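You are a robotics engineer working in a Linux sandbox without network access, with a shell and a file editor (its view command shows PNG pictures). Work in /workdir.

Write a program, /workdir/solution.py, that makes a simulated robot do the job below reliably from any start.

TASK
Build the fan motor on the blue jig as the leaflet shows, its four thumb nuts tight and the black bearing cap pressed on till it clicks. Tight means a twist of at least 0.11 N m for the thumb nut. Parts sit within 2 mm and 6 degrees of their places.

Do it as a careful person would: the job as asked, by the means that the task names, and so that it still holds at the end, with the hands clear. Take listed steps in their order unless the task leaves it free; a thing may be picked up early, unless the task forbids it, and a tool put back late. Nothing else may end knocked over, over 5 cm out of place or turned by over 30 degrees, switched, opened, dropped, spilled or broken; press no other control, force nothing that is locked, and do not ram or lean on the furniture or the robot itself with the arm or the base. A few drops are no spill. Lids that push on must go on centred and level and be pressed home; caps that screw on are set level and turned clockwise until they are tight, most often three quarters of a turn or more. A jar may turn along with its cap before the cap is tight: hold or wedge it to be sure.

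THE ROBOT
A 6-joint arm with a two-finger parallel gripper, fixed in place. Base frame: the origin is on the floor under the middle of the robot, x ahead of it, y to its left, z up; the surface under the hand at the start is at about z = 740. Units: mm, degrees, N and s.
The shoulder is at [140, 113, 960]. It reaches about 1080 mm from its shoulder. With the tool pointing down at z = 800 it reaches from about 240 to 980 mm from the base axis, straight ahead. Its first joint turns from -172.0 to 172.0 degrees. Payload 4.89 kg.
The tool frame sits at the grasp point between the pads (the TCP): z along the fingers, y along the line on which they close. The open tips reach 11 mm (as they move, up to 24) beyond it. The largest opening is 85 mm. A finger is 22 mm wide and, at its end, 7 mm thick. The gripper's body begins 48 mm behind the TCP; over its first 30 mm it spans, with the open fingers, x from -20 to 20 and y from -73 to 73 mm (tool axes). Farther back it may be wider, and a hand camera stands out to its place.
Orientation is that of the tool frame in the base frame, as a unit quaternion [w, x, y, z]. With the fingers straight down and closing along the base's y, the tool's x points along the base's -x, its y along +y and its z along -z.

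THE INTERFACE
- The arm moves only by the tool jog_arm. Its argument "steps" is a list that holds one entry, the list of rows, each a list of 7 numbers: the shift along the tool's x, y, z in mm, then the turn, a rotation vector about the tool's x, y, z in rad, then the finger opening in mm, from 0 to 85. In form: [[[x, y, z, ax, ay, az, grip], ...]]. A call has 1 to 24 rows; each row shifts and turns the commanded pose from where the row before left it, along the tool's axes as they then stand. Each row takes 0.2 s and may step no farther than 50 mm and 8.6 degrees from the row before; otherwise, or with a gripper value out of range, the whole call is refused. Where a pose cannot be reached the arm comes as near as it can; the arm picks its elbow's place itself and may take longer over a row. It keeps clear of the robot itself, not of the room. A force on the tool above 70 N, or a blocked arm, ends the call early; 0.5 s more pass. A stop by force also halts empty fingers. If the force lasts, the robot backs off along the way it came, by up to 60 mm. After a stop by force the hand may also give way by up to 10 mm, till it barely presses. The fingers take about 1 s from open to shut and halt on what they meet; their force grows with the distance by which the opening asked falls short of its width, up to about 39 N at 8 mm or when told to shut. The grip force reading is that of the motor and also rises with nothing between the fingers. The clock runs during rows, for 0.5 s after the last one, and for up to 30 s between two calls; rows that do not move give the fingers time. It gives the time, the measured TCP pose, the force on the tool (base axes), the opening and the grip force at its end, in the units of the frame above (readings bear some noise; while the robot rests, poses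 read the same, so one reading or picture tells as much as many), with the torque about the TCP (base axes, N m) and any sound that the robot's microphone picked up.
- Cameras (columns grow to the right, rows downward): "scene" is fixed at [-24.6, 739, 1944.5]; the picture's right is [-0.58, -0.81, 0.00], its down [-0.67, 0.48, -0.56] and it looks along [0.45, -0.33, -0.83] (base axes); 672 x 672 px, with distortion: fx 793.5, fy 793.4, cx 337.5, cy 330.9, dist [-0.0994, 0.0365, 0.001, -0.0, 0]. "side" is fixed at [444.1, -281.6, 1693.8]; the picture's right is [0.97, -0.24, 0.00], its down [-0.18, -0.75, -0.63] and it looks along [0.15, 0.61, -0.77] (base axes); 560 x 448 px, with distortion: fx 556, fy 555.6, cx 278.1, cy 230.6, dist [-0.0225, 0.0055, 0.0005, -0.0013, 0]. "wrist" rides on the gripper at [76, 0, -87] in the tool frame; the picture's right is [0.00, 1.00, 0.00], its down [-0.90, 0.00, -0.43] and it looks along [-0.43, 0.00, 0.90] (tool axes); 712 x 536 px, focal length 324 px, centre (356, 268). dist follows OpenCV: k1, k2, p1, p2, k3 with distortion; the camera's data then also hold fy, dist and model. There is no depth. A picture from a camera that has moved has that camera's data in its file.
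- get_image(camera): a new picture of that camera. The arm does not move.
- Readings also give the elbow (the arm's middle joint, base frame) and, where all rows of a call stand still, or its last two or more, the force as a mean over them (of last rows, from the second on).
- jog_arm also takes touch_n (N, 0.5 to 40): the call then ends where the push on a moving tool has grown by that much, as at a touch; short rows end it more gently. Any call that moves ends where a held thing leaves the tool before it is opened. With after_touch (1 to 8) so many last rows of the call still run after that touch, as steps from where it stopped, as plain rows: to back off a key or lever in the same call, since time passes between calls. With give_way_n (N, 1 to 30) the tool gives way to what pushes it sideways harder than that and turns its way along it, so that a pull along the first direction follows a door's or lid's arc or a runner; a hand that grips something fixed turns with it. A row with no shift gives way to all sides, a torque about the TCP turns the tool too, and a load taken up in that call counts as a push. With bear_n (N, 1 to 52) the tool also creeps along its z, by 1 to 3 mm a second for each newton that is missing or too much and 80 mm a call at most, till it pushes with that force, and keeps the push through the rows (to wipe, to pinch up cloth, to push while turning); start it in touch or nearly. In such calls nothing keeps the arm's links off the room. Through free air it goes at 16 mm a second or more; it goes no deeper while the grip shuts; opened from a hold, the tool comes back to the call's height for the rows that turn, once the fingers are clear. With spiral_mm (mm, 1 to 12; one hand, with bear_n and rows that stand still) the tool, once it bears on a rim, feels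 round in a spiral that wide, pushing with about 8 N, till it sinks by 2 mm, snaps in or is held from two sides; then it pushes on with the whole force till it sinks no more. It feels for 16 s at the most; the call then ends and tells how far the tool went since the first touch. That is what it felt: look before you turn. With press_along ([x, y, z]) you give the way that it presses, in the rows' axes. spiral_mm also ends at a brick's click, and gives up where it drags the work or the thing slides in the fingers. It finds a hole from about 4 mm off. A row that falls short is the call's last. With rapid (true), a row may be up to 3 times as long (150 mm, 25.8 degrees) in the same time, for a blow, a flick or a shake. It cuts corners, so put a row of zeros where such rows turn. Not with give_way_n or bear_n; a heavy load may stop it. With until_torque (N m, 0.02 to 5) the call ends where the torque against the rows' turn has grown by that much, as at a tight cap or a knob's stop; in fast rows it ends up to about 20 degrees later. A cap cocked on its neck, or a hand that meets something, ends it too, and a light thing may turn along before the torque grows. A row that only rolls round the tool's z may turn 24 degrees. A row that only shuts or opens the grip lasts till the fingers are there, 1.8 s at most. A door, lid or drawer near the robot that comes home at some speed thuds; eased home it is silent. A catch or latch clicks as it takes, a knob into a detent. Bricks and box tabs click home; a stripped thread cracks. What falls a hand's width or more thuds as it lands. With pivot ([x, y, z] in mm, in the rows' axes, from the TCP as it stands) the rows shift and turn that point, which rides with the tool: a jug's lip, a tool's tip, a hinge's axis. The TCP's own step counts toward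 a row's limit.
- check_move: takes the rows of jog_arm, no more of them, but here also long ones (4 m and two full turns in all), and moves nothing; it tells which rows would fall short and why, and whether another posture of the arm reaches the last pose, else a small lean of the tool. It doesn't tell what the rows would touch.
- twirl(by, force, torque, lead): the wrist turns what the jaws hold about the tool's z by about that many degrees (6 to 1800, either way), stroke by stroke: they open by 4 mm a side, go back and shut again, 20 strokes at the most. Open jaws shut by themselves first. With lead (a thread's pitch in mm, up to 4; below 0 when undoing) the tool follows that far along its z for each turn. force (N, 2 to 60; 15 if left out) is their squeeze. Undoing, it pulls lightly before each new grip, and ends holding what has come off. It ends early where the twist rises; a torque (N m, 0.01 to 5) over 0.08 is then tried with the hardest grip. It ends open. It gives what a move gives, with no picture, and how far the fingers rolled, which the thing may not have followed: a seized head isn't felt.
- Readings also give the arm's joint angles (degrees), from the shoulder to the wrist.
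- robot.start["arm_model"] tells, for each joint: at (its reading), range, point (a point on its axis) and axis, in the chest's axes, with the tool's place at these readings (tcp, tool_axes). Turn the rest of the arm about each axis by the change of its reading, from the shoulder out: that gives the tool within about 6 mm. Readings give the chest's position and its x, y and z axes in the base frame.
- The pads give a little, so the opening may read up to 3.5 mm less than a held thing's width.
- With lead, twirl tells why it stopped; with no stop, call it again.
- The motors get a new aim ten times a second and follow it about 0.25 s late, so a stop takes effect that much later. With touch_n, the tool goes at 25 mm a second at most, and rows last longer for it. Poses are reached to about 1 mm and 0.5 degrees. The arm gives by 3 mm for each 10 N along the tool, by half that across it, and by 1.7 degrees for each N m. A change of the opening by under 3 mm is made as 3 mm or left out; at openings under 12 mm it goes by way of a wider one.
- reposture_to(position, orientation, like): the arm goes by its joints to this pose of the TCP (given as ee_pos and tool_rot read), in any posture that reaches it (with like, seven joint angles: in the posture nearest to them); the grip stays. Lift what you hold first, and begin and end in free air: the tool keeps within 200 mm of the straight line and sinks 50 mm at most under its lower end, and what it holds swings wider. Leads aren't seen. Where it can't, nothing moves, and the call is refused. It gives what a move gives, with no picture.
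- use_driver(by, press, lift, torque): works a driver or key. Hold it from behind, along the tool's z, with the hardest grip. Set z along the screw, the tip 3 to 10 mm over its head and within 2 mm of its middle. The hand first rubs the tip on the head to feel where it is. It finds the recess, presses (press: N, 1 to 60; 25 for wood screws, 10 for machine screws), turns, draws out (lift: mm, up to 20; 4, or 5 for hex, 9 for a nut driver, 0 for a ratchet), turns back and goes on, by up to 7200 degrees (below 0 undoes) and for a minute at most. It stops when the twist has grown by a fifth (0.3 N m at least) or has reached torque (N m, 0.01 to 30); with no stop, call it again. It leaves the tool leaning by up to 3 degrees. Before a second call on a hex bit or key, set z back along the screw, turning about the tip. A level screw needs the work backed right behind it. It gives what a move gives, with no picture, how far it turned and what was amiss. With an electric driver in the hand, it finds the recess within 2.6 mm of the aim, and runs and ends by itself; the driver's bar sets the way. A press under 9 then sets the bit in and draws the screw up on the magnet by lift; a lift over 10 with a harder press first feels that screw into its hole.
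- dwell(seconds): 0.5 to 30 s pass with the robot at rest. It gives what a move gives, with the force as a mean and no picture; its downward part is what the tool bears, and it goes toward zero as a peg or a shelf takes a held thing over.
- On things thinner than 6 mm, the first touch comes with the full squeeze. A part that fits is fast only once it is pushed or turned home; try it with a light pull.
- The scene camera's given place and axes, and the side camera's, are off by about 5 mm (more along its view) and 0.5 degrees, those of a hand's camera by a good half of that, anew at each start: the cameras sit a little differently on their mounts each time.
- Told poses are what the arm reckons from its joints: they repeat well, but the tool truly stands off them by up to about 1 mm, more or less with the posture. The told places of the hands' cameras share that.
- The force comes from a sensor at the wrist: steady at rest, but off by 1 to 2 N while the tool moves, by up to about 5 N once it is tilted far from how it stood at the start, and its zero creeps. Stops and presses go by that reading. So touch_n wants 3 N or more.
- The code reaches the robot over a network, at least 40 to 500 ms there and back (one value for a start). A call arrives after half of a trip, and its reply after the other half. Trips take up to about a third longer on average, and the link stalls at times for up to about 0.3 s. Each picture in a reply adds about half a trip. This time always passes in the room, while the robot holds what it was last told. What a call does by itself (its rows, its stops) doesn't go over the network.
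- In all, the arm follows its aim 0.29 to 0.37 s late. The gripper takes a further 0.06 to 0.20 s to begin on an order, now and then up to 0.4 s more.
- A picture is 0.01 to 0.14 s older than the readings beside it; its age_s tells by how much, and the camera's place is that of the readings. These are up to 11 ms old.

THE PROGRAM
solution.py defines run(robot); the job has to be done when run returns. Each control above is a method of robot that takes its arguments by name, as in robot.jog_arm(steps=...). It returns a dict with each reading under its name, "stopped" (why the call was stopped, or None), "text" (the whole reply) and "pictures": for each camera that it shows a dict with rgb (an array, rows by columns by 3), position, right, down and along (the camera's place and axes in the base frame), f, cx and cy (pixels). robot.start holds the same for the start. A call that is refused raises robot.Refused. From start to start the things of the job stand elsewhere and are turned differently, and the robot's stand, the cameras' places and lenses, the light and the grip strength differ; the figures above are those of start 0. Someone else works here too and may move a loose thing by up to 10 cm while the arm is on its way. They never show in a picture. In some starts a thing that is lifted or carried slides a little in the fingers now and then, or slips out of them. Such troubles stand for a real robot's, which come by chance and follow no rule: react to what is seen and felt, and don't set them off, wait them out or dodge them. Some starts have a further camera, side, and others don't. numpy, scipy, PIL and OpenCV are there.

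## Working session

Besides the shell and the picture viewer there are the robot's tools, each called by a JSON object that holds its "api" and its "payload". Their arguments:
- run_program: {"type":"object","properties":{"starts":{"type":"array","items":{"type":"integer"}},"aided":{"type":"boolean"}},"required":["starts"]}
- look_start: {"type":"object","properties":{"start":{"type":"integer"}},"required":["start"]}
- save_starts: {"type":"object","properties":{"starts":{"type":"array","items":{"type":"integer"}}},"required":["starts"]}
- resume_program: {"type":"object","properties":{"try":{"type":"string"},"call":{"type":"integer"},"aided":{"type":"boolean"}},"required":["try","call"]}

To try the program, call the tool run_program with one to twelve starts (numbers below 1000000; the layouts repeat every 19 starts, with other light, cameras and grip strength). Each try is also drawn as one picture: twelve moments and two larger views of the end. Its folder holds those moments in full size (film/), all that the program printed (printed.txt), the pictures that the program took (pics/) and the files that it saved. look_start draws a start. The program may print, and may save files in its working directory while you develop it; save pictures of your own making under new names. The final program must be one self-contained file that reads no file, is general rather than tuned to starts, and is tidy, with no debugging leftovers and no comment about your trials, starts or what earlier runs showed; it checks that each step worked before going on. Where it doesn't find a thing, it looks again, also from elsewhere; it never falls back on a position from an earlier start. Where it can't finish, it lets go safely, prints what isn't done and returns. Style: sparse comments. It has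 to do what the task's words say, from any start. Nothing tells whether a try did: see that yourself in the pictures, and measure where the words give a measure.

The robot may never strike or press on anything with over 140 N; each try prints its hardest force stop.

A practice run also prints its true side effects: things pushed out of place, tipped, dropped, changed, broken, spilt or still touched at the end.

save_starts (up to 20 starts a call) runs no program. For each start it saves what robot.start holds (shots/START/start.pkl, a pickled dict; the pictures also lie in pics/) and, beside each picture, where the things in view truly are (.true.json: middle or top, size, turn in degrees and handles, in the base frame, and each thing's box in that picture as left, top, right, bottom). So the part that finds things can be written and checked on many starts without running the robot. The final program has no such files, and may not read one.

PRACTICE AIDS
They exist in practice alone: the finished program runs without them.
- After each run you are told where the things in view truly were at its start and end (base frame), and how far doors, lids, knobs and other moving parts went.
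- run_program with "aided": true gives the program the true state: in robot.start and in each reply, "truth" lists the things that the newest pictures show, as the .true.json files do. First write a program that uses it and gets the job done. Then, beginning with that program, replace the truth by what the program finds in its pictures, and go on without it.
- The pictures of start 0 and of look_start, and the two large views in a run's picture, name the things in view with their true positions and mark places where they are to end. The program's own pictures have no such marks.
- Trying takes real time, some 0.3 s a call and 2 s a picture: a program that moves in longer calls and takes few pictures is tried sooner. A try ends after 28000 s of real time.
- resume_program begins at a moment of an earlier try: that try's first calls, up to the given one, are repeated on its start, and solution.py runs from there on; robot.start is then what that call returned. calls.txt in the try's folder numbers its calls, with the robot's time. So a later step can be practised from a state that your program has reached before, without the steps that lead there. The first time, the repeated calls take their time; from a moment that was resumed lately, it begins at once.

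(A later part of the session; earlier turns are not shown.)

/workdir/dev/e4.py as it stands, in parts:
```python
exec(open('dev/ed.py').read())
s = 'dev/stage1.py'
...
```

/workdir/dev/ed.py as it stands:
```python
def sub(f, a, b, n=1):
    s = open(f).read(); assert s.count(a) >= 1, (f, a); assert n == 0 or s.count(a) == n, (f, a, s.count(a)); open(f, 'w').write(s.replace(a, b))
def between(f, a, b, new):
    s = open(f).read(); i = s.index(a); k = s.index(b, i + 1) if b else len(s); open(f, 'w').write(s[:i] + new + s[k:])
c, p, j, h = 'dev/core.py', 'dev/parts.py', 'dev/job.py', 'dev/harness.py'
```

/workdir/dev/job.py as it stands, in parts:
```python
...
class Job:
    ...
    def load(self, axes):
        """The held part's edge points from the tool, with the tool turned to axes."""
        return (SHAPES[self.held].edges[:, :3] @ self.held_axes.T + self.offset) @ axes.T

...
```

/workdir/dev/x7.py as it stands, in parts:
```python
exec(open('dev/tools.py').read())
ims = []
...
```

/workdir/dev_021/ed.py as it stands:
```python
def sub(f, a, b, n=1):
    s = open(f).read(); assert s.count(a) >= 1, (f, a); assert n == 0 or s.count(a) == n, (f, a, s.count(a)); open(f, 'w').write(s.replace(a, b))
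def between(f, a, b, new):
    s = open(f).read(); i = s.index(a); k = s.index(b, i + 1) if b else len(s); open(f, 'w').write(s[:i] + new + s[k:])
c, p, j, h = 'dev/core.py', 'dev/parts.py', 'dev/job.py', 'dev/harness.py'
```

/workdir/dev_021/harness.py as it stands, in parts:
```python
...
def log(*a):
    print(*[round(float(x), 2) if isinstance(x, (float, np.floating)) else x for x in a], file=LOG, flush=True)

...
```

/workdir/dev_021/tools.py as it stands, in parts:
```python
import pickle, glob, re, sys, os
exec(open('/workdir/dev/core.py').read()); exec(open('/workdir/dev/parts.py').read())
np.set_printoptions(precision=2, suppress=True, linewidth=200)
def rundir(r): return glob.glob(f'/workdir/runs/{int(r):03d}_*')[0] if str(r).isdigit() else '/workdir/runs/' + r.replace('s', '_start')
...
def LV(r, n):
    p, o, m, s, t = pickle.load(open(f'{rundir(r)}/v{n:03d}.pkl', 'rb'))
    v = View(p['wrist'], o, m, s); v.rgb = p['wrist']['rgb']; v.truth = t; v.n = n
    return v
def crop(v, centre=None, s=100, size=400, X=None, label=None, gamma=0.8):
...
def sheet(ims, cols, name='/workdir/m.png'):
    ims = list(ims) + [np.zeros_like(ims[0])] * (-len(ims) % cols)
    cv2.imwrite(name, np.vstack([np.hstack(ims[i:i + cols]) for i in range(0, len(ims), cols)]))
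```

```bash
cd /workdir; cat dev/job.py
```

```text
# ---------------------------------------------------------------- the job

class Job:
    def __init__(self, robot):
        self.robot = robot
        self.hand = Hand(robot)
        self.travel = self.hand.position[2]
        self.jig = self.motor = self.shaft = None
        self.done = 0
        self.sights = []
        self.trays = []
        self.loose = []
        self.fixtures = []
        self.held, self.gripped = None, 0.0
        self.offset, self.held_axes = np.zeros(3), np.eye(3)

    # ---- getting about

    @property
    def table(self):
        return self.jig[2] - JIG_HEIGHT

    @property
    def motor_top(self):
        fitted = [step.part for step in STEPS[:self.done]]
        return SHAFT_TOP if any(part is ROTOR for part in fitted) else STUD_TOP if fitted else 7.0

    def go(self, target, axes, level=None):
        """Up to a level, across, and down."""
        hand = self.hand
        level = max(level or self.travel, target[2])
        for _ in range(5):
            path = [target]
            if np.linalg.norm(target[:2] - hand.aim[:2]) > 3:
                path[:0] = [drawn_in(at(hand.aim, level), hand.aim_axes)] * int(hand.position[2] < level - 3)
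                path[-1:-1] = [drawn_in(at(target, level), axes)] * int(target[2] < level - 3)
            stop = hand.move(*path, axes=axes, stride=28 if self.held else 45)
            if not stop and np.linalg.norm(hand.position - target) < 5:
                return
            log('  go stop', stop[:70], hand.position - target)
            if self.held:
                self.check_hold()
            if 'force' in stop:
                level += 25
        raise Trouble('the arm could not get to where it had to go')

    def look_at(self, place, z, slant, yaw=0.0):
        """A picture from above, with the camera standing off the place by slant, or by more if it lies far out."""
        def stand():
            return at(place[:2] + turn(yaw)[:2, 0] * (MOUNT[0] - slant), z)

        if np.linalg.norm(drawn_in(stand(), attitude(yaw)) - stand()) > 40:
            yaw = np.degrees(np.arctan2(place[1], place[0] - FIRST_JOINT[0]))
        self.go(drawn_in(stand(), attitude(yaw)), attitude(yaw))
        return self.check_hold() if self.held else self.hand.look()

    # ---- the jig

    def find_jig(self):
        level = NOMINAL_TABLE + JIG_HEIGHT
        for place in self.likely_jig_places(level):
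            view = self.look_at(place, level + 190, 45)
            for guess in blue_plates(*view.plan(at(place, level), 250, 1.5), 1.5)[:1]:
                if self.calibrate_on(guess):
                    return
        raise Trouble('the jig was not found')

    def likely_jig_places(self, level):
        for fresh in (False, True, True):
            for camera in ('scene', 'side'):
                if camera in self.robot.start['pictures']:
                    source = self.robot.get_image(camera=camera) if fresh else self.robot.start
                    plan = fixed_plan(source['pictures'][camera], level)
                    self.sights += [box.mean(0) for box in green_trays(*plan) if in_work_area(box.mean(0))]
                    yield from [pose[:2] for pose in blue_plates(*plan) if in_work_area(pose)][:1]
        yield from (np.array([650.0, y]) for y in (0, 250, 500, -250))

    def calibrate_on(self, guess):
        hand = self.hand
        views, guesses, shifts = [], [], []
        for yaw, height, eye in ((0, 190, (-45, 0)), (-100, 80, (20, 45)), (0, 70, (-40, 55)), (0, 70, (-40, -55)),
                                 (100, 80, (20, -45))):
            place = guess[:2] + turn(guess[3])[:2, :2] @ eye + turn(yaw)[:2, 0] * MOUNT[0]
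            hand.jog(hand.rows_to(at(place, guess[2] + height), axes=attitude(yaw)) + [[0] * 6] * 3)
            views.append(hand.look())
            guess = (blue_plates(*views[-1].plan(guess, 150, 1.0), 1.0) + [guess])[0]
            guesses.append(guess)
            shifts.append(views[-1].tool + hand.shift - hand.position)
        mount, jig, share = calibrate(views, guesses)
        log('jig', jig, 'mount', mount[:3], np.degrees(mount[3:]), 'share', share, 'shift', np.mean(shifts, 0))
        if share < 0.6 or abs(jig[2] - guess[2]) > 20:
            return False
        hand.mount, hand.shift = mount, np.mean(shifts, 0)
        self.jig = jig - [*hand.shift, 0]
        self.motor = self.jig.copy()
        self.travel = self.jig[2] + 145
        return True

    def jig_stands(self, view):
        """Whether the jig still stands where it stood."""
        pose, share = fit_pose([view], JIG_OUTLINE, self.jig, [0, 1, 3], (3, 2))
        log('  jig', pose - self.jig, share)
        return share > 0.35

    def survey(self, step):
        """Looks straight down on the motor and measures where it stands."""
        for attempt in range(5):
            z = max(self.travel, self.jig[2] + self.motor_top + 16 + self.offset[2] * bool(self.held))
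            view = self.look_at(self.motor, z + 25 * (attempt // 2), 4 + 30 * (attempt // 2), self.motor[3])
            jig, share = fit_pose([view], JIG_OUTLINE, self.jig, [0, 1, 3], (3, 2))
            pose, score = jig, share
            if step.base:
                base, level = step.base
                pose, score = spot(view, base, at_level(self.motor, level), 3)
            log('  motor', pose - self.jig, score, 'jig', jig - self.jig, share)
            if score > 0.35 and share > 0.35:
                self.jig = jig
                self.motor[[0, 1, 3]] = pose[[0, 1, 3]]
                self.shaft = shaft_tip(view, self.motor)[0] if step.entry == SHAFT_TOP else None
                return view
            for jig in blue_plates(*view.plan(self.jig, 200, 1.0), 1.0)[:1]:
                self.jig = fit_pose([view], JIG_OUTLINE, jig, [0, 1, 3], (8, 5, 3, 2))[0]
                self.motor = self.jig.copy()
        raise Trouble('the motor was not seen on the jig')

    # ---- finding a part

    def floor_at(self, place):
        if (np.abs((place[:2] - self.jig[:2]) @ turn(self.jig[3])[:2, :2]) < JIG_HALF).all():
            return self.jig[2]
        on_tray = any(cv2.pointPolygonTest(np.float32(box), tuple(map(float, place[:2])), False) > 0
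                      for box in self.trays)
        return self.table + TRAY_FLOOR * on_tray

    def take_stock(self, view):
        """Notes the trays and the loose parts that a view shows."""
        centre = at(view.eye - 60 * view.tool_axes[:, 0], self.table + TRAY_FLOOR)
        for box in green_trays(*view.plan(centre + 6 * UP, 200, 2.0), 2.0):
            if cv2.contourArea(np.float32(box)) > 46000:
                self.trays = [old for old in self.trays if np.linalg.norm(old.mean(0) - box.mean(0)) > 150] + [box]
        kept = [(part, pose) for part, pose in self.loose
                if np.abs(pose[:2] - centre[:2]).max() > 170 or not view.shows(placed(part.outline, pose)[:, :3]).all()]
        seen = [(part, pose) for part, pose in loose_parts(view, centre, 190)
                if np.linalg.norm(pose[:2] - self.motor[:2]) > 45]
        self.loose = seen + [(part, pose) for part, pose in kept
                             if all(np.linalg.norm(pose[:2] - other[:2]) > 12 for _, other in seen)]
        log('  stock', [(part.name.split()[-1][:4], *pose[:2].round().astype(int).tolist()) for part, pose in seen])

    def search_places(self):
        around = [self.jig[:2] + [x, y] for y in (0, -200, 200, -400, 400) for x in (-20, -170)]
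        places = []
        for place in [box.mean(0) for box in self.trays] + self.sights + around:
            if in_work_area(place) and all(np.linalg.norm(place - other) > 70 for other in places):
                places.append(place)
        return places

    def locate(self, part):
        """Finds a loose part of this kind and measures it from straight above."""
        self.hand.grip = 85
        for place in [None] + self.search_places():
            if place is not None:
                self.take_stock(self.look_at(place, self.travel + 35, 55))
            for _ in range(3):
                known = [pose for kind, pose in self.loose if kind is part]
                if not known:
                    break
                guess = min(known, key=lambda pose: np.linalg.norm(pose[:2] - self.motor[:2]))
                view = self.look_at(guess, self.travel + (20 if part is ROTOR else 0), 15)
                pose, score = spot(view, part, np.array([*guess[:2], self.floor_at(guess), guess[3]]), 5)
                log(part.name, 'above', pose, score, self.truth_of(part, pose))
                self.loose = [item for item in self.loose if item[1] is not guess]
                if score > 0.42 and has_colour(view, part, pose):
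                    return pose
                self.take_stock(view)
        raise Trouble(f'no {part.name} was found')

    def obstacles(self):
        """Points along the tops of the things on the table."""
        rims = [line(at(box[i], self.table + 12), at(box[i - 1], self.table + 12), 80)[:, :3]
                for box in self.trays for i in range(4)]
        jig = [placed(curve, self.jig)[:, :3] for curve in (JIG_OUTLINE, rectangle(35, 35, 7, 0))]
        fitted = [(step.part, self.seat_of(step)) for step in STEPS[:self.done]]
        return np.vstack([*jig, *rims, *self.fixtures, *(bulk(*item) for item in self.loose + fitted)])

    def inside(self, place):
        """How far a place lies inside the known ground, which the trays and the jig span."""
        corners = np.vstack([*self.trays, placed(JIG_OUTLINE, self.jig)[:, :2]]).astype(np.float32)
        return cv2.pointPolygonTest(cv2.convexHull(corners), tuple(map(float, place[:2])), True)

    # ---- holding a part

    def pick(self, part, pose, axes, opening):
        """Grips an upright part. Tells whether it is held."""
        hand = self.hand
        hand.grip = opening
        target = grip_place(part, pose, axes)
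        self.go(target + UP * (12 if part is ROTOR else part.height + 6 - part.hold + 14 * abs(axes[2, 0])), axes)
        stop = hand.move(target, axes=axes, touch_n=6)
        seen, score = spot(hand.look(), part, pose, 3)
        log('  down', angles_of(axes), opening, seen - pose, score, stop[:40])
        if stop or score < 0.25:
            return False
        hand.set_grip(FELT_GRIP if part is FELT else 0)
        view = hand.look()
        between = view.tool + view.tool_axes[:, 2] * (tip_reach(part.width) - 6)
        yaw = angles_of(view.tool_axes)[0]
        seen, score = spot(view, part, np.array([*between[:2], pose[2], yaw]), 2)
        log('  gripped', hand.opening, hand.reading['grasp_force'], view.tool_axes.T @ (seen[:3] - view.tool), score)
        if score < 0.25 or part is not FELT and abs(hand.opening - part.width) > 2.5:
            hand.set_grip(opening)
            return False
        self.take(part, view, seen[:3], turn(seen[3]))
        if part is ROTOR:
            self.fixtures.append(placed(circle(17, 18), pose)[:, :3])
        return True

    def take(self, part, view, origin, axes):
        """Notes how the part sits in the hand."""
        self.held, self.gripped = part, self.hand.opening
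        self.offset, self.held_axes = view.tool_axes.T @ (origin - view.tool), view.tool_axes.T @ axes

    def load(self, axes):
        """The held part's edge points from the tool, with the tool turned to axes."""
        return (SHAPES[self.held].edges[:, :3] @ self.held_axes.T + self.offset) @ axes.T

    def grips(self):
        return self.held is FELT or abs(self.hand.opening - self.gripped) < 3

    def check_hold(self):
        """Looks whether the part is still held, and how far it has slid in the fingers."""
        part, view = self.held, self.hand.look()
        if not self.grips():
            raise Lost()
        axes = view.tool_axes @ self.held_axes
        if axes[2, 2] > 0.99 and view.tool_axes[2, 2] < -0.7:
            yaw = np.degrees(np.arctan2(axes[1, 0], axes[0, 0]))
            pose = np.array([*(view.tool + view.tool_axes @ self.offset), yaw])
            rise, score = sound(view, part, pose, -min(part.height, 50), 8)
            log('  in hand', rise, score, self.hand.opening, self.truth_of(part))
            if part is FELT and not (score > 0.2 and has_colour(view, part, at_level(pose, rise))):
                raise Lost()
            if abs(rise) > 1.3 and score > 0.25:
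                self.offset = self.offset + rise * view.tool_axes[2]
        return view

    def holding(self, foot, yaw):
        """The tool's place and axes with the held part upright on foot."""
        axes = turn(yaw) @ self.held_axes.T
        return foot - axes @ self.offset, axes

    def carry(self, target, axes):
        """Takes the held part across to above the tool's target, no higher than the things on the way ask for."""
        hand, obstacles = self.hand, self.obstacles()
        level = target[2]
        for place, angles in zip(np.linspace(hand.aim, target, 16),
                                 np.linspace(angles_of(hand.aim_axes), angles_of(axes), 16)):
            load = self.load(attitude(*angles))
            middle, radius = cv2.minEnclosingCircle(load[:, :2].astype(np.float32))
            below = obstacles[np.linalg.norm(obstacles[:, :2] - place[:2] - middle, axis=1) < radius + 10]
            level = max(level, below[:, 2].max(initial=self.table + 23) + headroom(self.held) - load[:, 2].min())
            while clearance(at(place, level), attitude(*angles), self.gripped, obstacles) < 10:
                level += 4
        log('  carry at', level + load[:, 2].min() - self.table)
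        self.go(at(target, level), axes, level)
        self.check_hold()

    def free_place(self, attitudes):
        """The nearest place with room for the held part and the hand, where the hand can take it again."""
        obstacles, here = self.obstacles(), self.hand.aim
        places = []
        for axes in attitudes:
            load = self.load(axes)
            middle, radius = cv2.minEnclosingCircle(load[:, :2].astype(np.float32))
            lowest = min(load[:, 2].min(), tip_reach(self.gripped) * axes[2, 2] - 11 * abs(axes[2, 0]))
            # After a steep turn the hand may have to come again, leaning the other way.
            steep = axes[2, 0] > 0.4
            again = attitude(angles_of(axes)[0], 30 * steep)
            for shift in square_grid(360, 12):
                spot_ = at(self.jig + [*shift, 0], 0)
                spot_[2] = self.floor_at(spot_)
                tool = spot_ - [*middle, lowest]
                ends = [spot_ - 200 * axes[:, 2], spot_ + 130 * again[:, 0]] * int(steep)
                if self.inside(spot_) < radius or spot_[2] == self.jig[2] or any(self.inside(end) < 0 for end in ends):
                    continue
                if reaches(at(spot_, self.travel), attitude(0)) and reaches(at(tool, self.travel), axes):
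                    room = min(np.linalg.norm(obstacles[:, :2] - spot_[:2], axis=1).min() - radius,
                               clearance(tool, axes, self.gripped + 10, obstacles),
                               clearance(spot_ + 7 * UP - 22 * again[:, 2], again, self.gripped + 14, obstacles), 14)
                    merit = room + 3 * (spot_[2] > self.table) - np.linalg.norm(tool[:2] - here[:2]) / 50
                    places.append((merit, spot_, tool, axes))
        if not places:
            raise Trouble(f'there is no room to set the {self.held.name} down')
        log('  free place', max(places, key=lambda place: place[0])[:2])
        return max(places, key=lambda place: place[0])[1:]

    def set_aside(self, attitudes):
        """Sets the held part down on a free place, with the tool in one of these attitudes. Gives the place."""
        hand = self.hand
        place, tool, axes = self.free_place(attitudes)
        self.carry(tool, axes)
        hand.move(tool + 12 * UP, axes=axes, stride=20)
        stop = hand.move(tool - 4 * UP, axes=axes, touch_n=5)
        log('  set down', place, angles_of(axes), hand.position - tool, stop[:40], self.truth_of(self.held))
        self.let_go()
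        return place

    def let_go(self):
        hand = self.hand
        hand.set_grip(max(self.gripped, self.held.width) + 6)
        self.held = None
        hand.rise(max(self.travel - hand.aim[2], 0), stride=30)

    def fetch(self, part):
        """Brings a part to the jig's side. Tells whether it is held there, upright and by enough of its flank."""
        pose = self.locate(part)
        axes, opening = best_grasp(part, pose, self.obstacles())
        if not self.pick(part, pose, axes, opening):
            self.take_stock(self.look_at(pose, self.travel + 35, 55))
            return False
        if abs(axes[2, 0]) < 0.01:
            first, away = self.offset[2], pose[:2] - self.motor[:2]
            self.carry(self.hand.aim - at(away, 0) * max(0, 1 - 125 / np.linalg.norm(away)), self.hand.aim_axes)
            if part not in (REAR, FRONT) or self.offset[2] - first < 3:
                return True
        self.loose.append((part, np.append(self.set_aside([axes]), angles_of(axes)[0])))
        return False

    # ---- a part that has fallen

    def grip_fallen(self, part, origin, axes):
        """Grips a part in any pose. Gives the grasp, or None if it failed."""
        hand, obstacles = self.hand, self.obstacles()
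        obstacles = obstacles[np.linalg.norm(obstacles[:, :2] - origin[:2], axis=1) > 5]
        grasps = [grasp for grasp in righting_grasps(part, origin, axes, obstacles)
                  if grasp.axes[2, 0] > -0.3 or self.inside(grasp.place + 110 * grasp.axes[:, 0]) > -20]
        if not grasps:
            raise Trouble(f'the {part.name} has fallen out of reach')
        grasp = max(grasps, key=lambda grasp: grasp.merit)
        log('  grasp', grasp.merit, grasp.place, angles_of(grasp.axes), grasp.opening, grasp.lean, grasp.turns_left)
        hand.grip = grasp.opening
        self.go(grasp.place - (span(part) + 15) * grasp.axes[:, 2], grasp.axes)
        stop = hand.move(grasp.place, axes=grasp.axes, touch_n=6)
        short = np.linalg.norm(hand.position - grasp.place)
        if short < 5:
            hand.set_grip(grasp.width - 3 if part is FELT else 0)
        log('  gripped', short, stop[:30], hand.opening)
        if short >= 5 or hand.opening < 5:
            hand.set_grip(grasp.opening)
            return None
        self.take(part, hand.look(), origin, axes)
        return grasp

    # ---- fitting a part

    def place_of(self, step):
        return self.motor[:2] + turn(self.motor[3])[:2, :2] @ step.place

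    def seat_of(self, step):
        return np.array([*self.place_of(step), self.jig[2] + step.seat, self.motor[3]])

    def over(self, xy, level, yaw):
        return self.holding(at(xy, self.jig[2] + level), yaw)

    def push_down(self, z, force):
        """Straight down to z, until the push has grown by force. Gives how far above z it ended."""
        hand = self.hand
        for _ in range(3):
            stop = hand.rise(z - 1 - 0.3 * force - hand.aim[2], touch_n=force)
            if not self.grips():
                raise Lost()
            if 'left the tool' not in stop:
                break
        return hand.position[2] - z

    def lower(self, step, level, yaw, first):
        """Lowers the part from above first to a level at its place. Tells whether it got there."""
        hand, part = self.hand, step.part
        above, axes = self.over(first, self.motor_top + headroom(part), yaw)
        self.go(above, axes, above[2])
        if not self.jig_stands(self.check_hold()):
            return False
        start, goal = self.over(first, step.entry + 7, yaw)[0], self.over(self.place_of(step), level, yaw)[0]
        hand.move(start, axes=axes, stride=28)
        hand.trim(start)
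        log('  start', hand.position - start)
        slack = 3.0 if part is CAP else 2.0
        short = self.push_down(goal[2], 5)
        log('  lowered', hand.position - goal, hand.force)
        # Feeling about on the shaft's tip would tip the motor, and the felt would slide in the fingers.
        if part is not FELT and slack < short < STUD_TOP + 4 - level:
            short = self.push_down(goal[2], 10)
            log('  pushed', hand.position - goal, hand.force)
            if short > slack:
                hand.jog([[0] * 6] * 3, bear_n=6, spiral_mm=2)
                log('  spiral', hand.position - goal, hand.force, (hand.reading['stopped'] or '')[:30])
        # The seated rotor's edge looks like the stator's.
        if part is not ROTOR:
            self.check_hold()
        return hand.position[2] - self.over(first, level, yaw)[0][2] < slack + 0.5

    def put(self, step):
        """Sets the held part in its place and fastens it. Tells whether that worked."""
        hand, part = self.hand, step.part
        for attempt in range(8):
            if attempt:
                hand.rise(max(self.over(self.motor, self.motor_top + 12, 0)[0][2] - hand.aim[2], 0), stride=28)
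                self.survey(step)
            first = self.shaft if step.entry == SHAFT_TOP else self.place_of(step)
            first = first + turn(130 * attempt)[:2, 0] * 0.8 * (attempt > 1)
            hand.heard = ''
            if part is NUT:
                square = self.motor[3] + 45 * np.sign(np.prod(step.place))
                if self.lower(step, NUT_START, square + STROKE / 2, first):
                    return self.tighten(step, square)
            elif self.lower(step, step.seat, self.motor[3], first):
                return self.press_cap() if part is CAP else True
        raise Trouble(f'the {part.name} would not go into its place')

    def tighten(self, step, square):
        """Runs the nut down in strokes that keep the finger links clear of the shaft, then tightens it by feel."""
        hand = self.hand
        station = at(self.place_of(step), self.jig[2] + 65 + tip_reach(NUT.width))
        hand.jog(rolling(STROKE, 0))
        for _ in range(20):
            hand.set_grip(25)
            hand.move(station, axes=attitude(hand.yaw))
            for _ in range(14):
                back = rolling(hand.yaw - square - STROKE / 2, 25)
                stop = hand.jog(back + rolling(STROKE, 0) + (rolling(-STROKE, 25) + rolling(STROKE, 0)) * 2,
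                                until_torque=0.1)
                log('   strokes', hand.position - station, hand.yaw - square, hand.opening, stop[:50])
                if stop or not self.grips():
                    break
            if 'torque' in stop and self.twist_tight(square):
                return True
            if not stop:
                return False
        return False

    def twist_tight(self, square):
        hand = self.hand
        for _ in range(30):
            if hand.yaw < square - STROKE / 2 + 5 or not self.grips():
                hand.set_grip(25)
                hand.jog(rolling(hand.yaw - square - STROKE / 2, 25) + [[0] * 7])
            twist = hand.reading['wrist_torque'][2]
            hand.jog(rolling(np.clip((TIGHT + 0.03 - twist) * 100, 4, 12), 0))
            log('   twist', hand.yaw - square, hand.reading['wrist_torque'][2], hand.opening, hand.heard)
            if hand.reading['wrist_torque'][2] >= TIGHT:
                return True
        return False

    def press_cap(self):
        hand = self.hand
        for force in (18, 30, 40):
            hand.rise(-14, stride=2, touch_n=force)
            log('   pressed', hand.position[2] - self.over(self.motor, 57, 0)[0][2], hand.force, hand.heard)
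            if re.search('snap|click', hand.heard):
                return True
        return False

    def is_seated(self, step):
        """Looks at the part's place from a slant, where a part that stands too high shows."""
        self.hand.grip = 85
        goal = self.seat_of(step)
        for slant, yaw in ((125, 0), (80, 40), (80, -40)):
            view = self.look_at(goal, self.travel, slant, self.motor[3] + yaw)
            pose, score = spot(view, step.part, goal, 2)
            if step.part is ROTOR:
                score = min(score, shaft_tip(view, self.motor)[1])
            log('  seated', pose - goal, score, np.array(tint(view, step.part, pose)), self.truth_of(step.part, goal))
            if score > 0.28 and np.linalg.norm(pose[:2] - goal[:2]) < 4 and has_colour(view, step.part, pose):
                return True
        return False

    def install(self, step):
        part = step.part
        for _ in range(10):
            self.survey(step)
            try:
                if not self.fetch(part):
                    continue
                fastened = self.put(step)
            except Lost:
                log('  LOST', self.hand.position, self.hand.heard, self.truth_of(part))
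                fastened = part not in (NUT, CAP)
            place = self.hand.position
            self.let_go()
            if np.linalg.norm(place[:2] - self.motor[:2]) < 45 and self.is_seated(step):
                if fastened:
                    return
                raise Trouble(f'the {part.name} could not be fastened')
            log('  NOT SEATED')
            self.hand.grip = 85
            self.take_stock(self.look_at(place, self.travel + 35, 55))
        raise Trouble(f'the {part.name} could not be fitted')
```

```bash
cd /workdir; cat dev/stage1.py; ls runs; nproc; free -g | head -2
```

```text
def EXTRA(job):
    hand = job.hand
    for s in job.search_places()[:2]: job.take_stock(job.look_at(s, job.travel + 35, 55))
    key = [t for t in job.robot.start['truth'] if t['name'] == 'motor jig'][0]['centre'][0]
    todo = {670: [FRONT, SLEEVE], 720: [BUSH, ROTOR], 620: [STATOR], 770: [NUT]}[key]
    def truth(part, near):
        return min([t for t in job.robot.truth if t['name'] == part.name], key=lambda t: np.linalg.norm(np.subtract(t['centre'], near[:3])))
    for part in todo:
        pose = job.locate(part)
        origin, axes = pose[:3], turn(pose[3])
        if part is ROTOR: job.fixtures.append(placed(circle(17, 18), pose)[:, :3] + [0, 0, 0])
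        for k in range(4):
            if k < 2:   # tip it over: fake the orientation so that the planner turns it away from upright
                fake = axes @ np.diag([1., -1, -1]); keep = SHAPES[part]
                e = keep.edges * [1, -1, -1, 1, -1, -1]
                SHAPES[part] = Shape(-keep.waist, keep.drums, e)
                g = job.grip_fallen(part, origin, fake)
                SHAPES[part] = keep
                if g: job.held_axes = job.held_axes @ np.diag([1., -1, -1])
            else:
                g = job.grip_fallen(part, origin, axes)
            if not g: log('FAILED GRIP'); break
            place = job.set_aside([attitude(y, g.lean) for y in (90, -90)])
            axes = hand.aim_axes @ job.held_axes
            hand.grip = 85
            for slant, yaw in ((15, 0), (90, 60), (90, -60)):
                v = job.look_at(place, job.travel - 30, slant, yaw)
            t = truth(part, place)
            origin = np.array(t['centre']) - axes[:, 2] * part.height / 2
            log('STAGED', part.name, k, job.robot.n, t['centre'], t['tilt'], t['yaw'], t['foot_top_z'], 'top', axes[:, 2])
            pickle.dump((origin, axes), open(f'staged{job.robot.n}.pkl', 'wb'))
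            if part is ROTOR: break
        job.loose.append((part, np.array([*origin, 0])))
        if part is not todo[-1]:
            pose = job.locate(part); ax, op = best_grasp(part, pose, job.obstacles())
            if job.pick(part, pose, ax, op):
                job.carry(at(job.jig, job.hand.aim[2] + 30), ax); job.hand.rise(-60, touch_n=5); job.let_go(); job.loose.append((part, job.jig.copy()))
002_start0
003_start0
004_start0
005_start0
006_start0
007_start0
008_start0
009_start0
010_start1
011_start1
012_start1
013_start1
014_start1
015_start1
016_start1
017_start2
017_start3
017_start4
017_start5
017_start6
017_start7
017_start8
017_start9
018_start1
019_start10
019_start11
019_start12
019_start5
020_start0
020_start13
020_start5
020_start7
021_start13
021_start14
021_start15
021_start16
021_start17
021_start18
021_start2
021_start3
021_start4
021_start6
021_start8
021_start9
022_start14
022_start3
022_start5
022_start6
023_start14
023_start3
023_start6
023_start9
024_start17
024_start2
024_start6
024_start9
2
               total        used        free      shared  buff/cache   available
Mem:               3           0           3           0           0           3
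```

```bash
cd /workdir; python3 - <<'E'
exec(open('dev/ed.py').read())
sub('dev/tools.py', "exec(open('/workdir/dev/parts.py').read())", "exec(open('/workdir/dev/parts.py').read()); exec(open('/workdir/dev/fallen.py').read())\ndef log(*a): pass")
E
cat > dev/s1.py <<'E'
exec(open('/workdir/dev/tools.py').read())
def staged(r, n): return pickle.load(open(f'{rundir(r)}/staged{n}.pkl', 'rb'))
ims = []
for r, ns in (('023s6', (35, 51, 67, 83)),):
    for n in ns:
        o, a = staged(r, n)
        for k in (-4, -2, 0):
            v = LV(r, n + k); ims.append(crop(v, o + a[:, 2] * 20, 90, 400))
sheet(ims, 4 - 1)
E
python3 dev/s1.py
```

```text
(no output)
```

View /workdir/m.png

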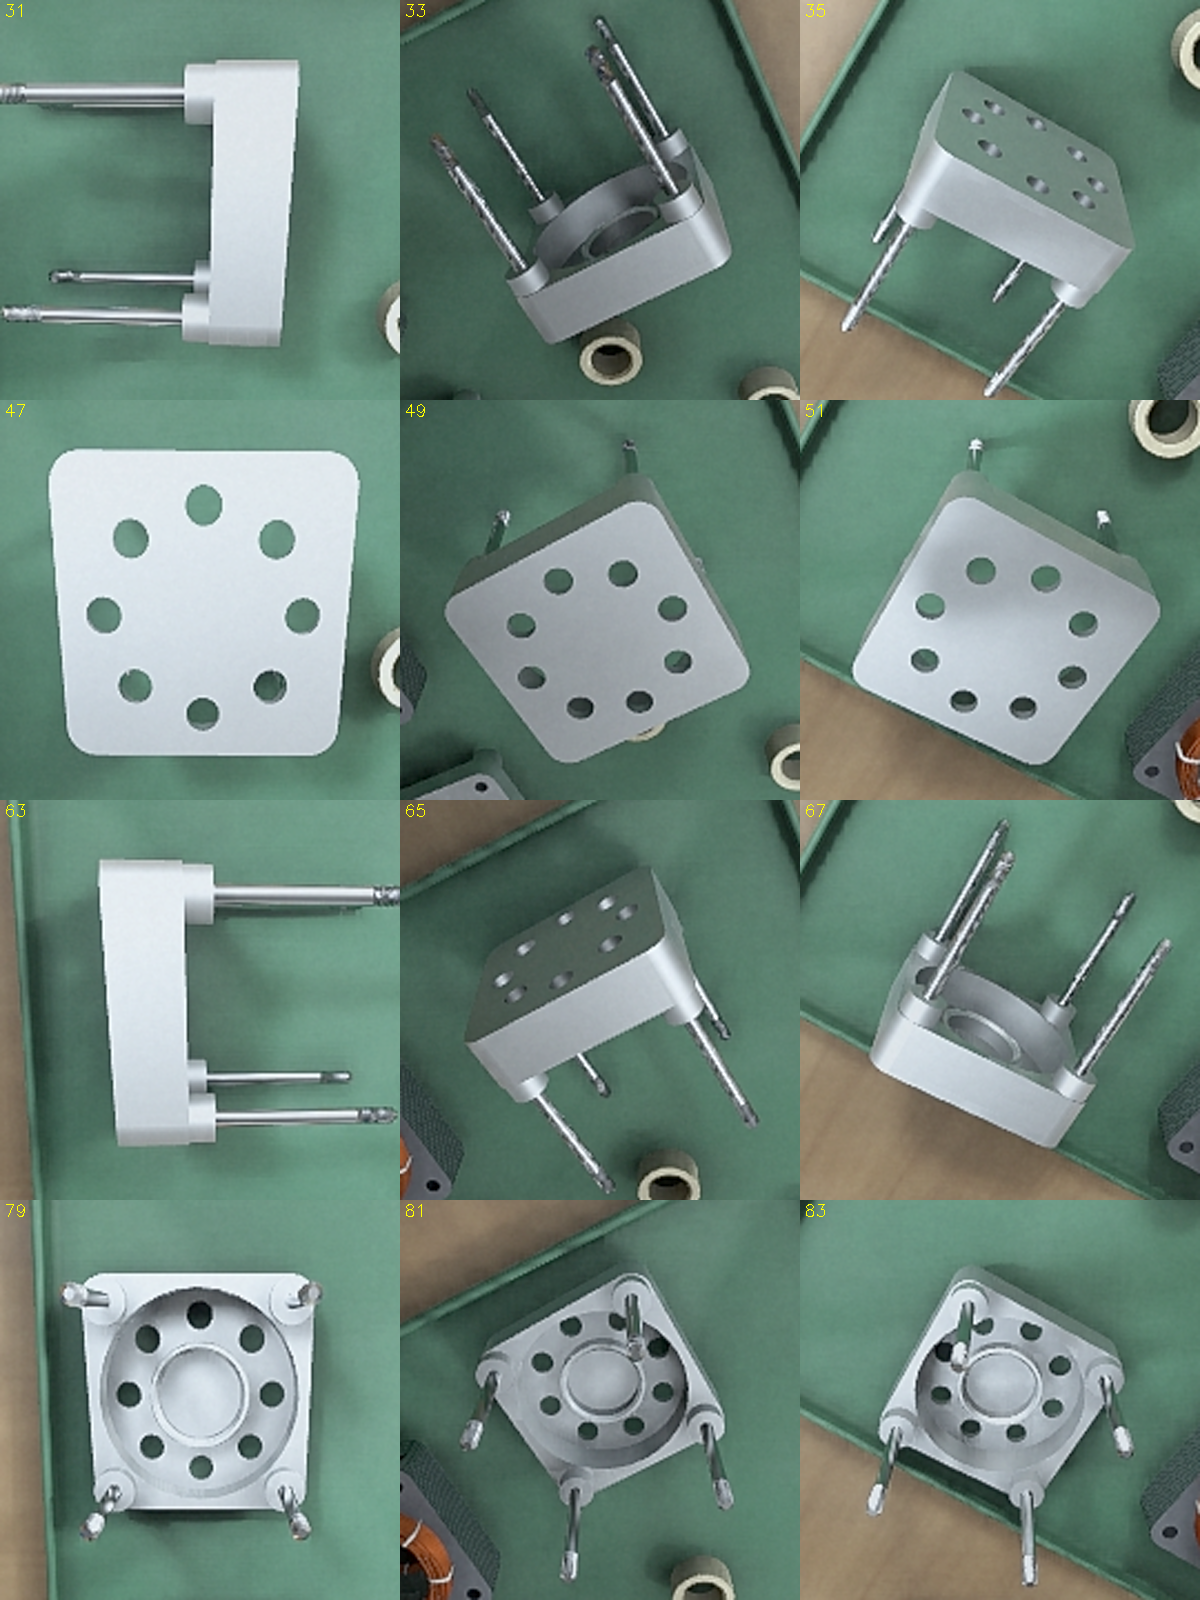

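```bash
cd /workdir; cat > dev/s1.py <<'E'
exec(open('/workdir/dev/tools.py').read())
def staged(r, n): return pickle.load(open(f'{rundir(r)}/staged{n}.pkl', 'rb'))
ims = []
for r, ns, h, s in (('024s17', (35, 51), 18, 80), ('024s2', (34, 50), 10, 80), ('024s6', (108,), 54, 130), ('023s9', (114,), 54, 130)):
    for n in ns:
        o, a = staged(r, n)
        for k in (-4, -2, 0):
            v = LV(r, n + k); ims.append(crop(v, o + a[:, 2] * h, s, 300))
sheet(ims, 6)
ims = []
for r, ns, h, s in (('023s6', (114,143,159), 6, 35), ('023s9', (34, 50), 10, 45), ('024s6', (34,50), 9, 35), ('024s9', (34,50), 7, 35)):
    for n in ns:
        o, a = staged(r, n)
        for k in (-4, -2, 0):
            v = LV(r, n + k); ims.append(crop(v, o + a[:, 2] * h, s, 250))
sheet(ims, 6, 'm2.png')
E
python3 dev/s1.py
```

```text
(no output)
```

View /workdir/m.png

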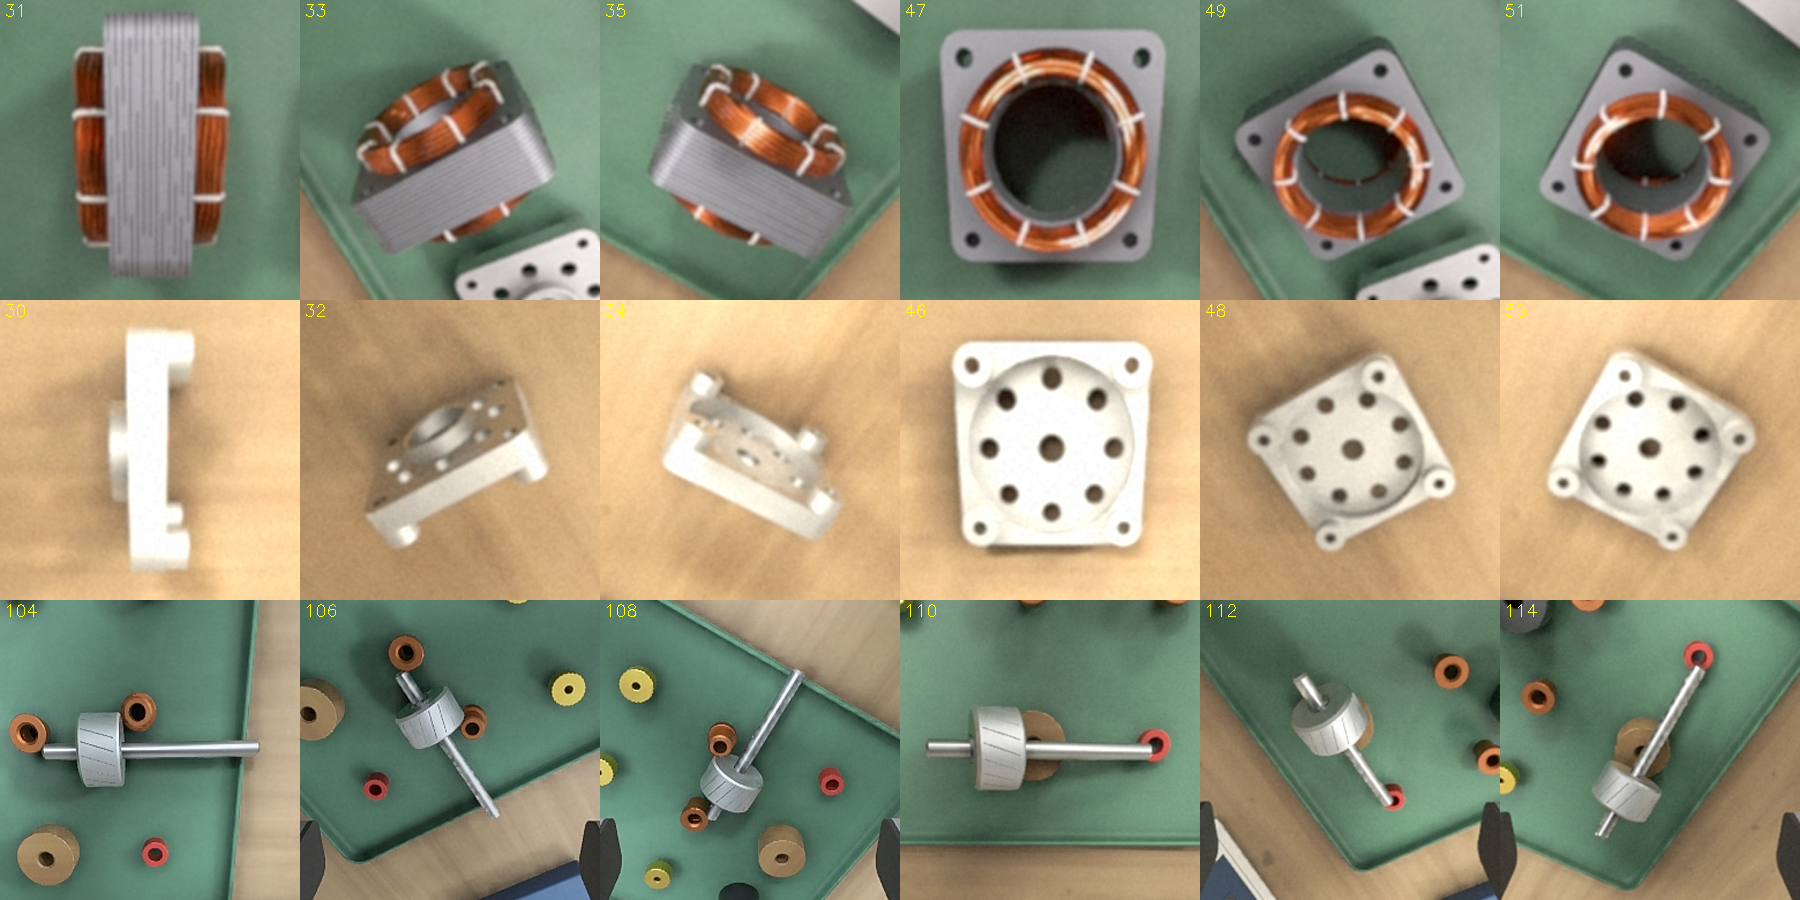

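View /workdir/m2.png

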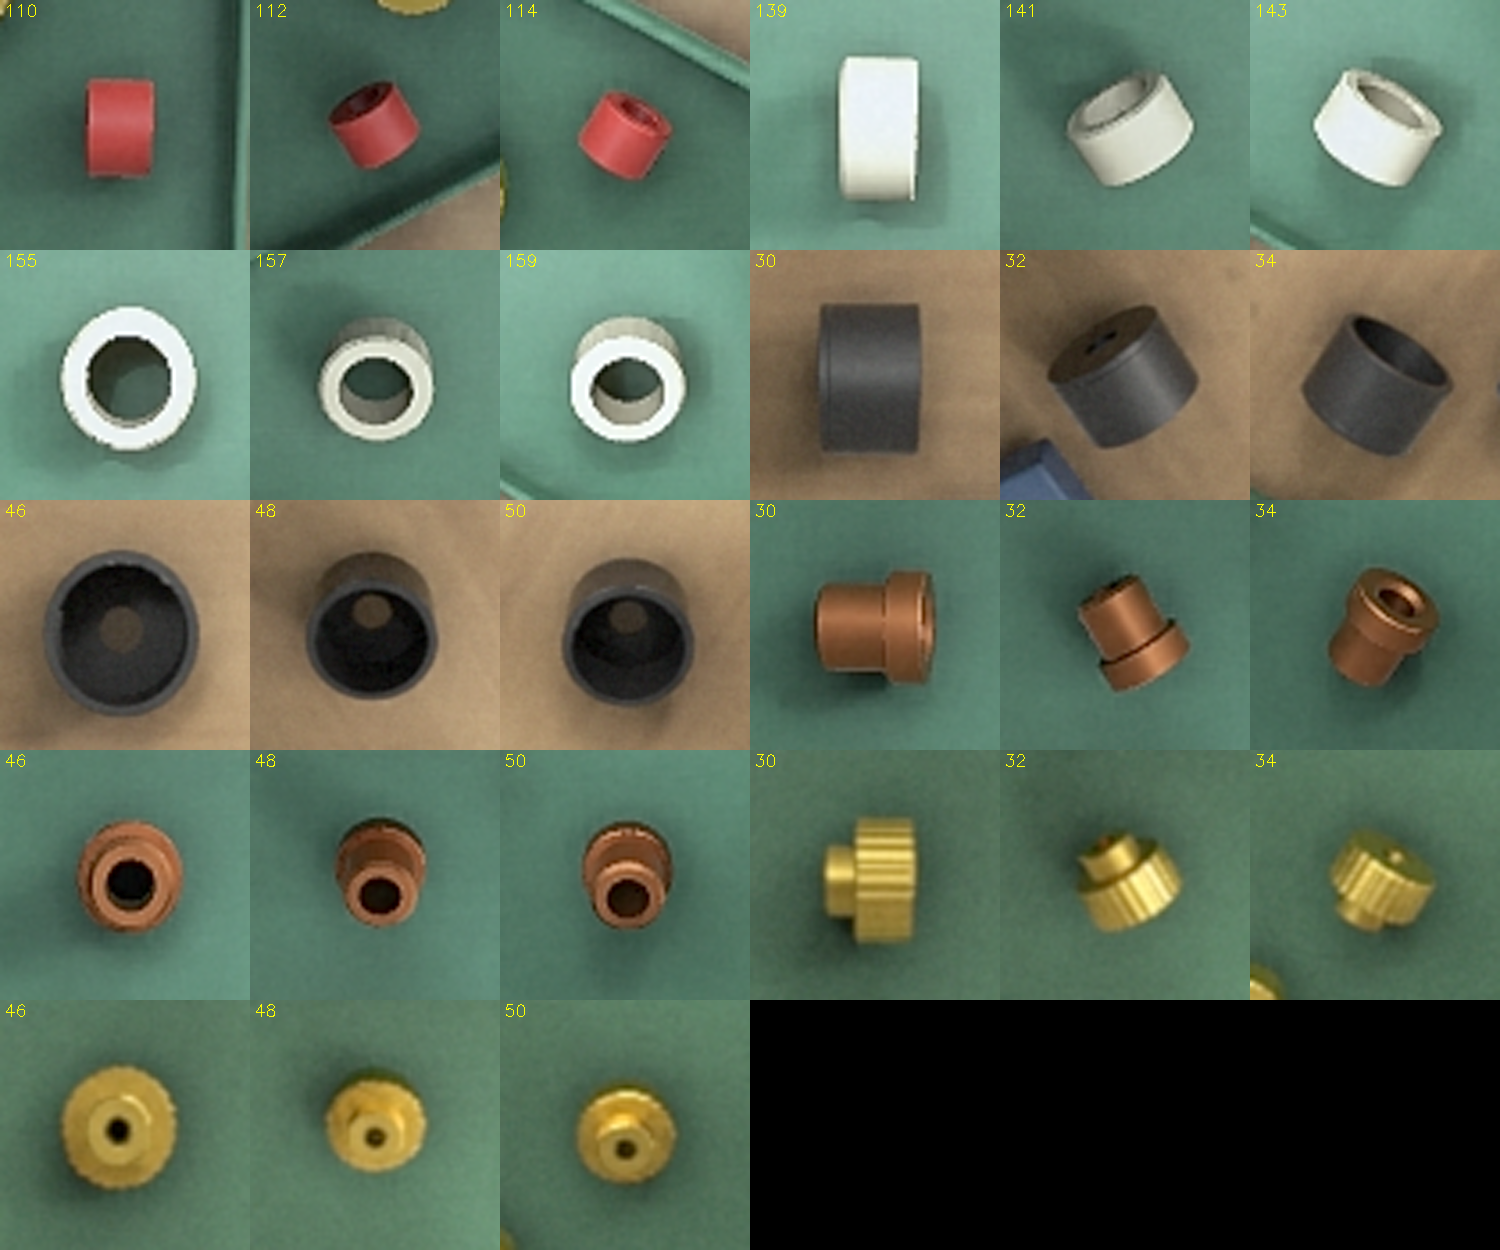

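```bash
cd /workdir; for d in runs/01[7-9]* runs/02[0-2]*; do grep -H -m4 "LOST" $d/log.txt 2>/dev/null | cut -c1-230; done | sed 's/runs\///; s/<[0-9]*>//g' | head -30; ls runs/021_start14 | grep -v "^v" | head -30
```

```text
020_start13/log.txt:  LOST [851.7 401.6 901.8] thud
021_start14/log.txt:  LOST [851.4 314.6 911.5]  [true [927.0, 276.0] foot -22.3 yaw 97.0 tilt 167]
021_start15/log.txt:  LOST [818.8 215.8 845.2]  [true [819.0, 216.0] foot 57.2 yaw -99.0 tilt 1]
021_start16/log.txt:  LOST [742.3 265.3 902.4] thud [true [816.0, 276.0] foot -21.4 yaw -115.0 tilt 95]
021_start18/log.txt:  LOST [769.7 266.  845. ]  [true [770.0, 266.0] foot 57.5 yaw -102.0 tilt 0]
021_start3/log.txt:  LOST [671.2 215.4 845.3]  [true [671.0, 215.0] foot 57.1 yaw -100.0 tilt 0]
021_start4/log.txt:  LOST [828.4 578.8 861.2]  [true [834.0, 584.0] foot -12.7 yaw -102.0 tilt 0]
021_start6/log.txt:  LOST [720.7 215.6 844.7]  [true [721.0, 216.0] foot 57.5 yaw -94.0 tilt 0]
021_start8/log.txt:  LOST [818.9 264.  845.2]  [true [819.0, 264.0] foot 57.2 yaw -100.0 tilt 0]
022_start14/log.txt:  LOST [798.7 191.3 810.3]  [true [795.0, 166.0] foot -17.3 yaw -114.0 tilt 53]
calls.log
calls.txt
film
film.png
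log.txt
pics
printed.txt
solution.py
state0.pkl
state1.pkl
state2.pkl
state3.pkl
state4.pkl
state5.pkl
state6.pkl
```

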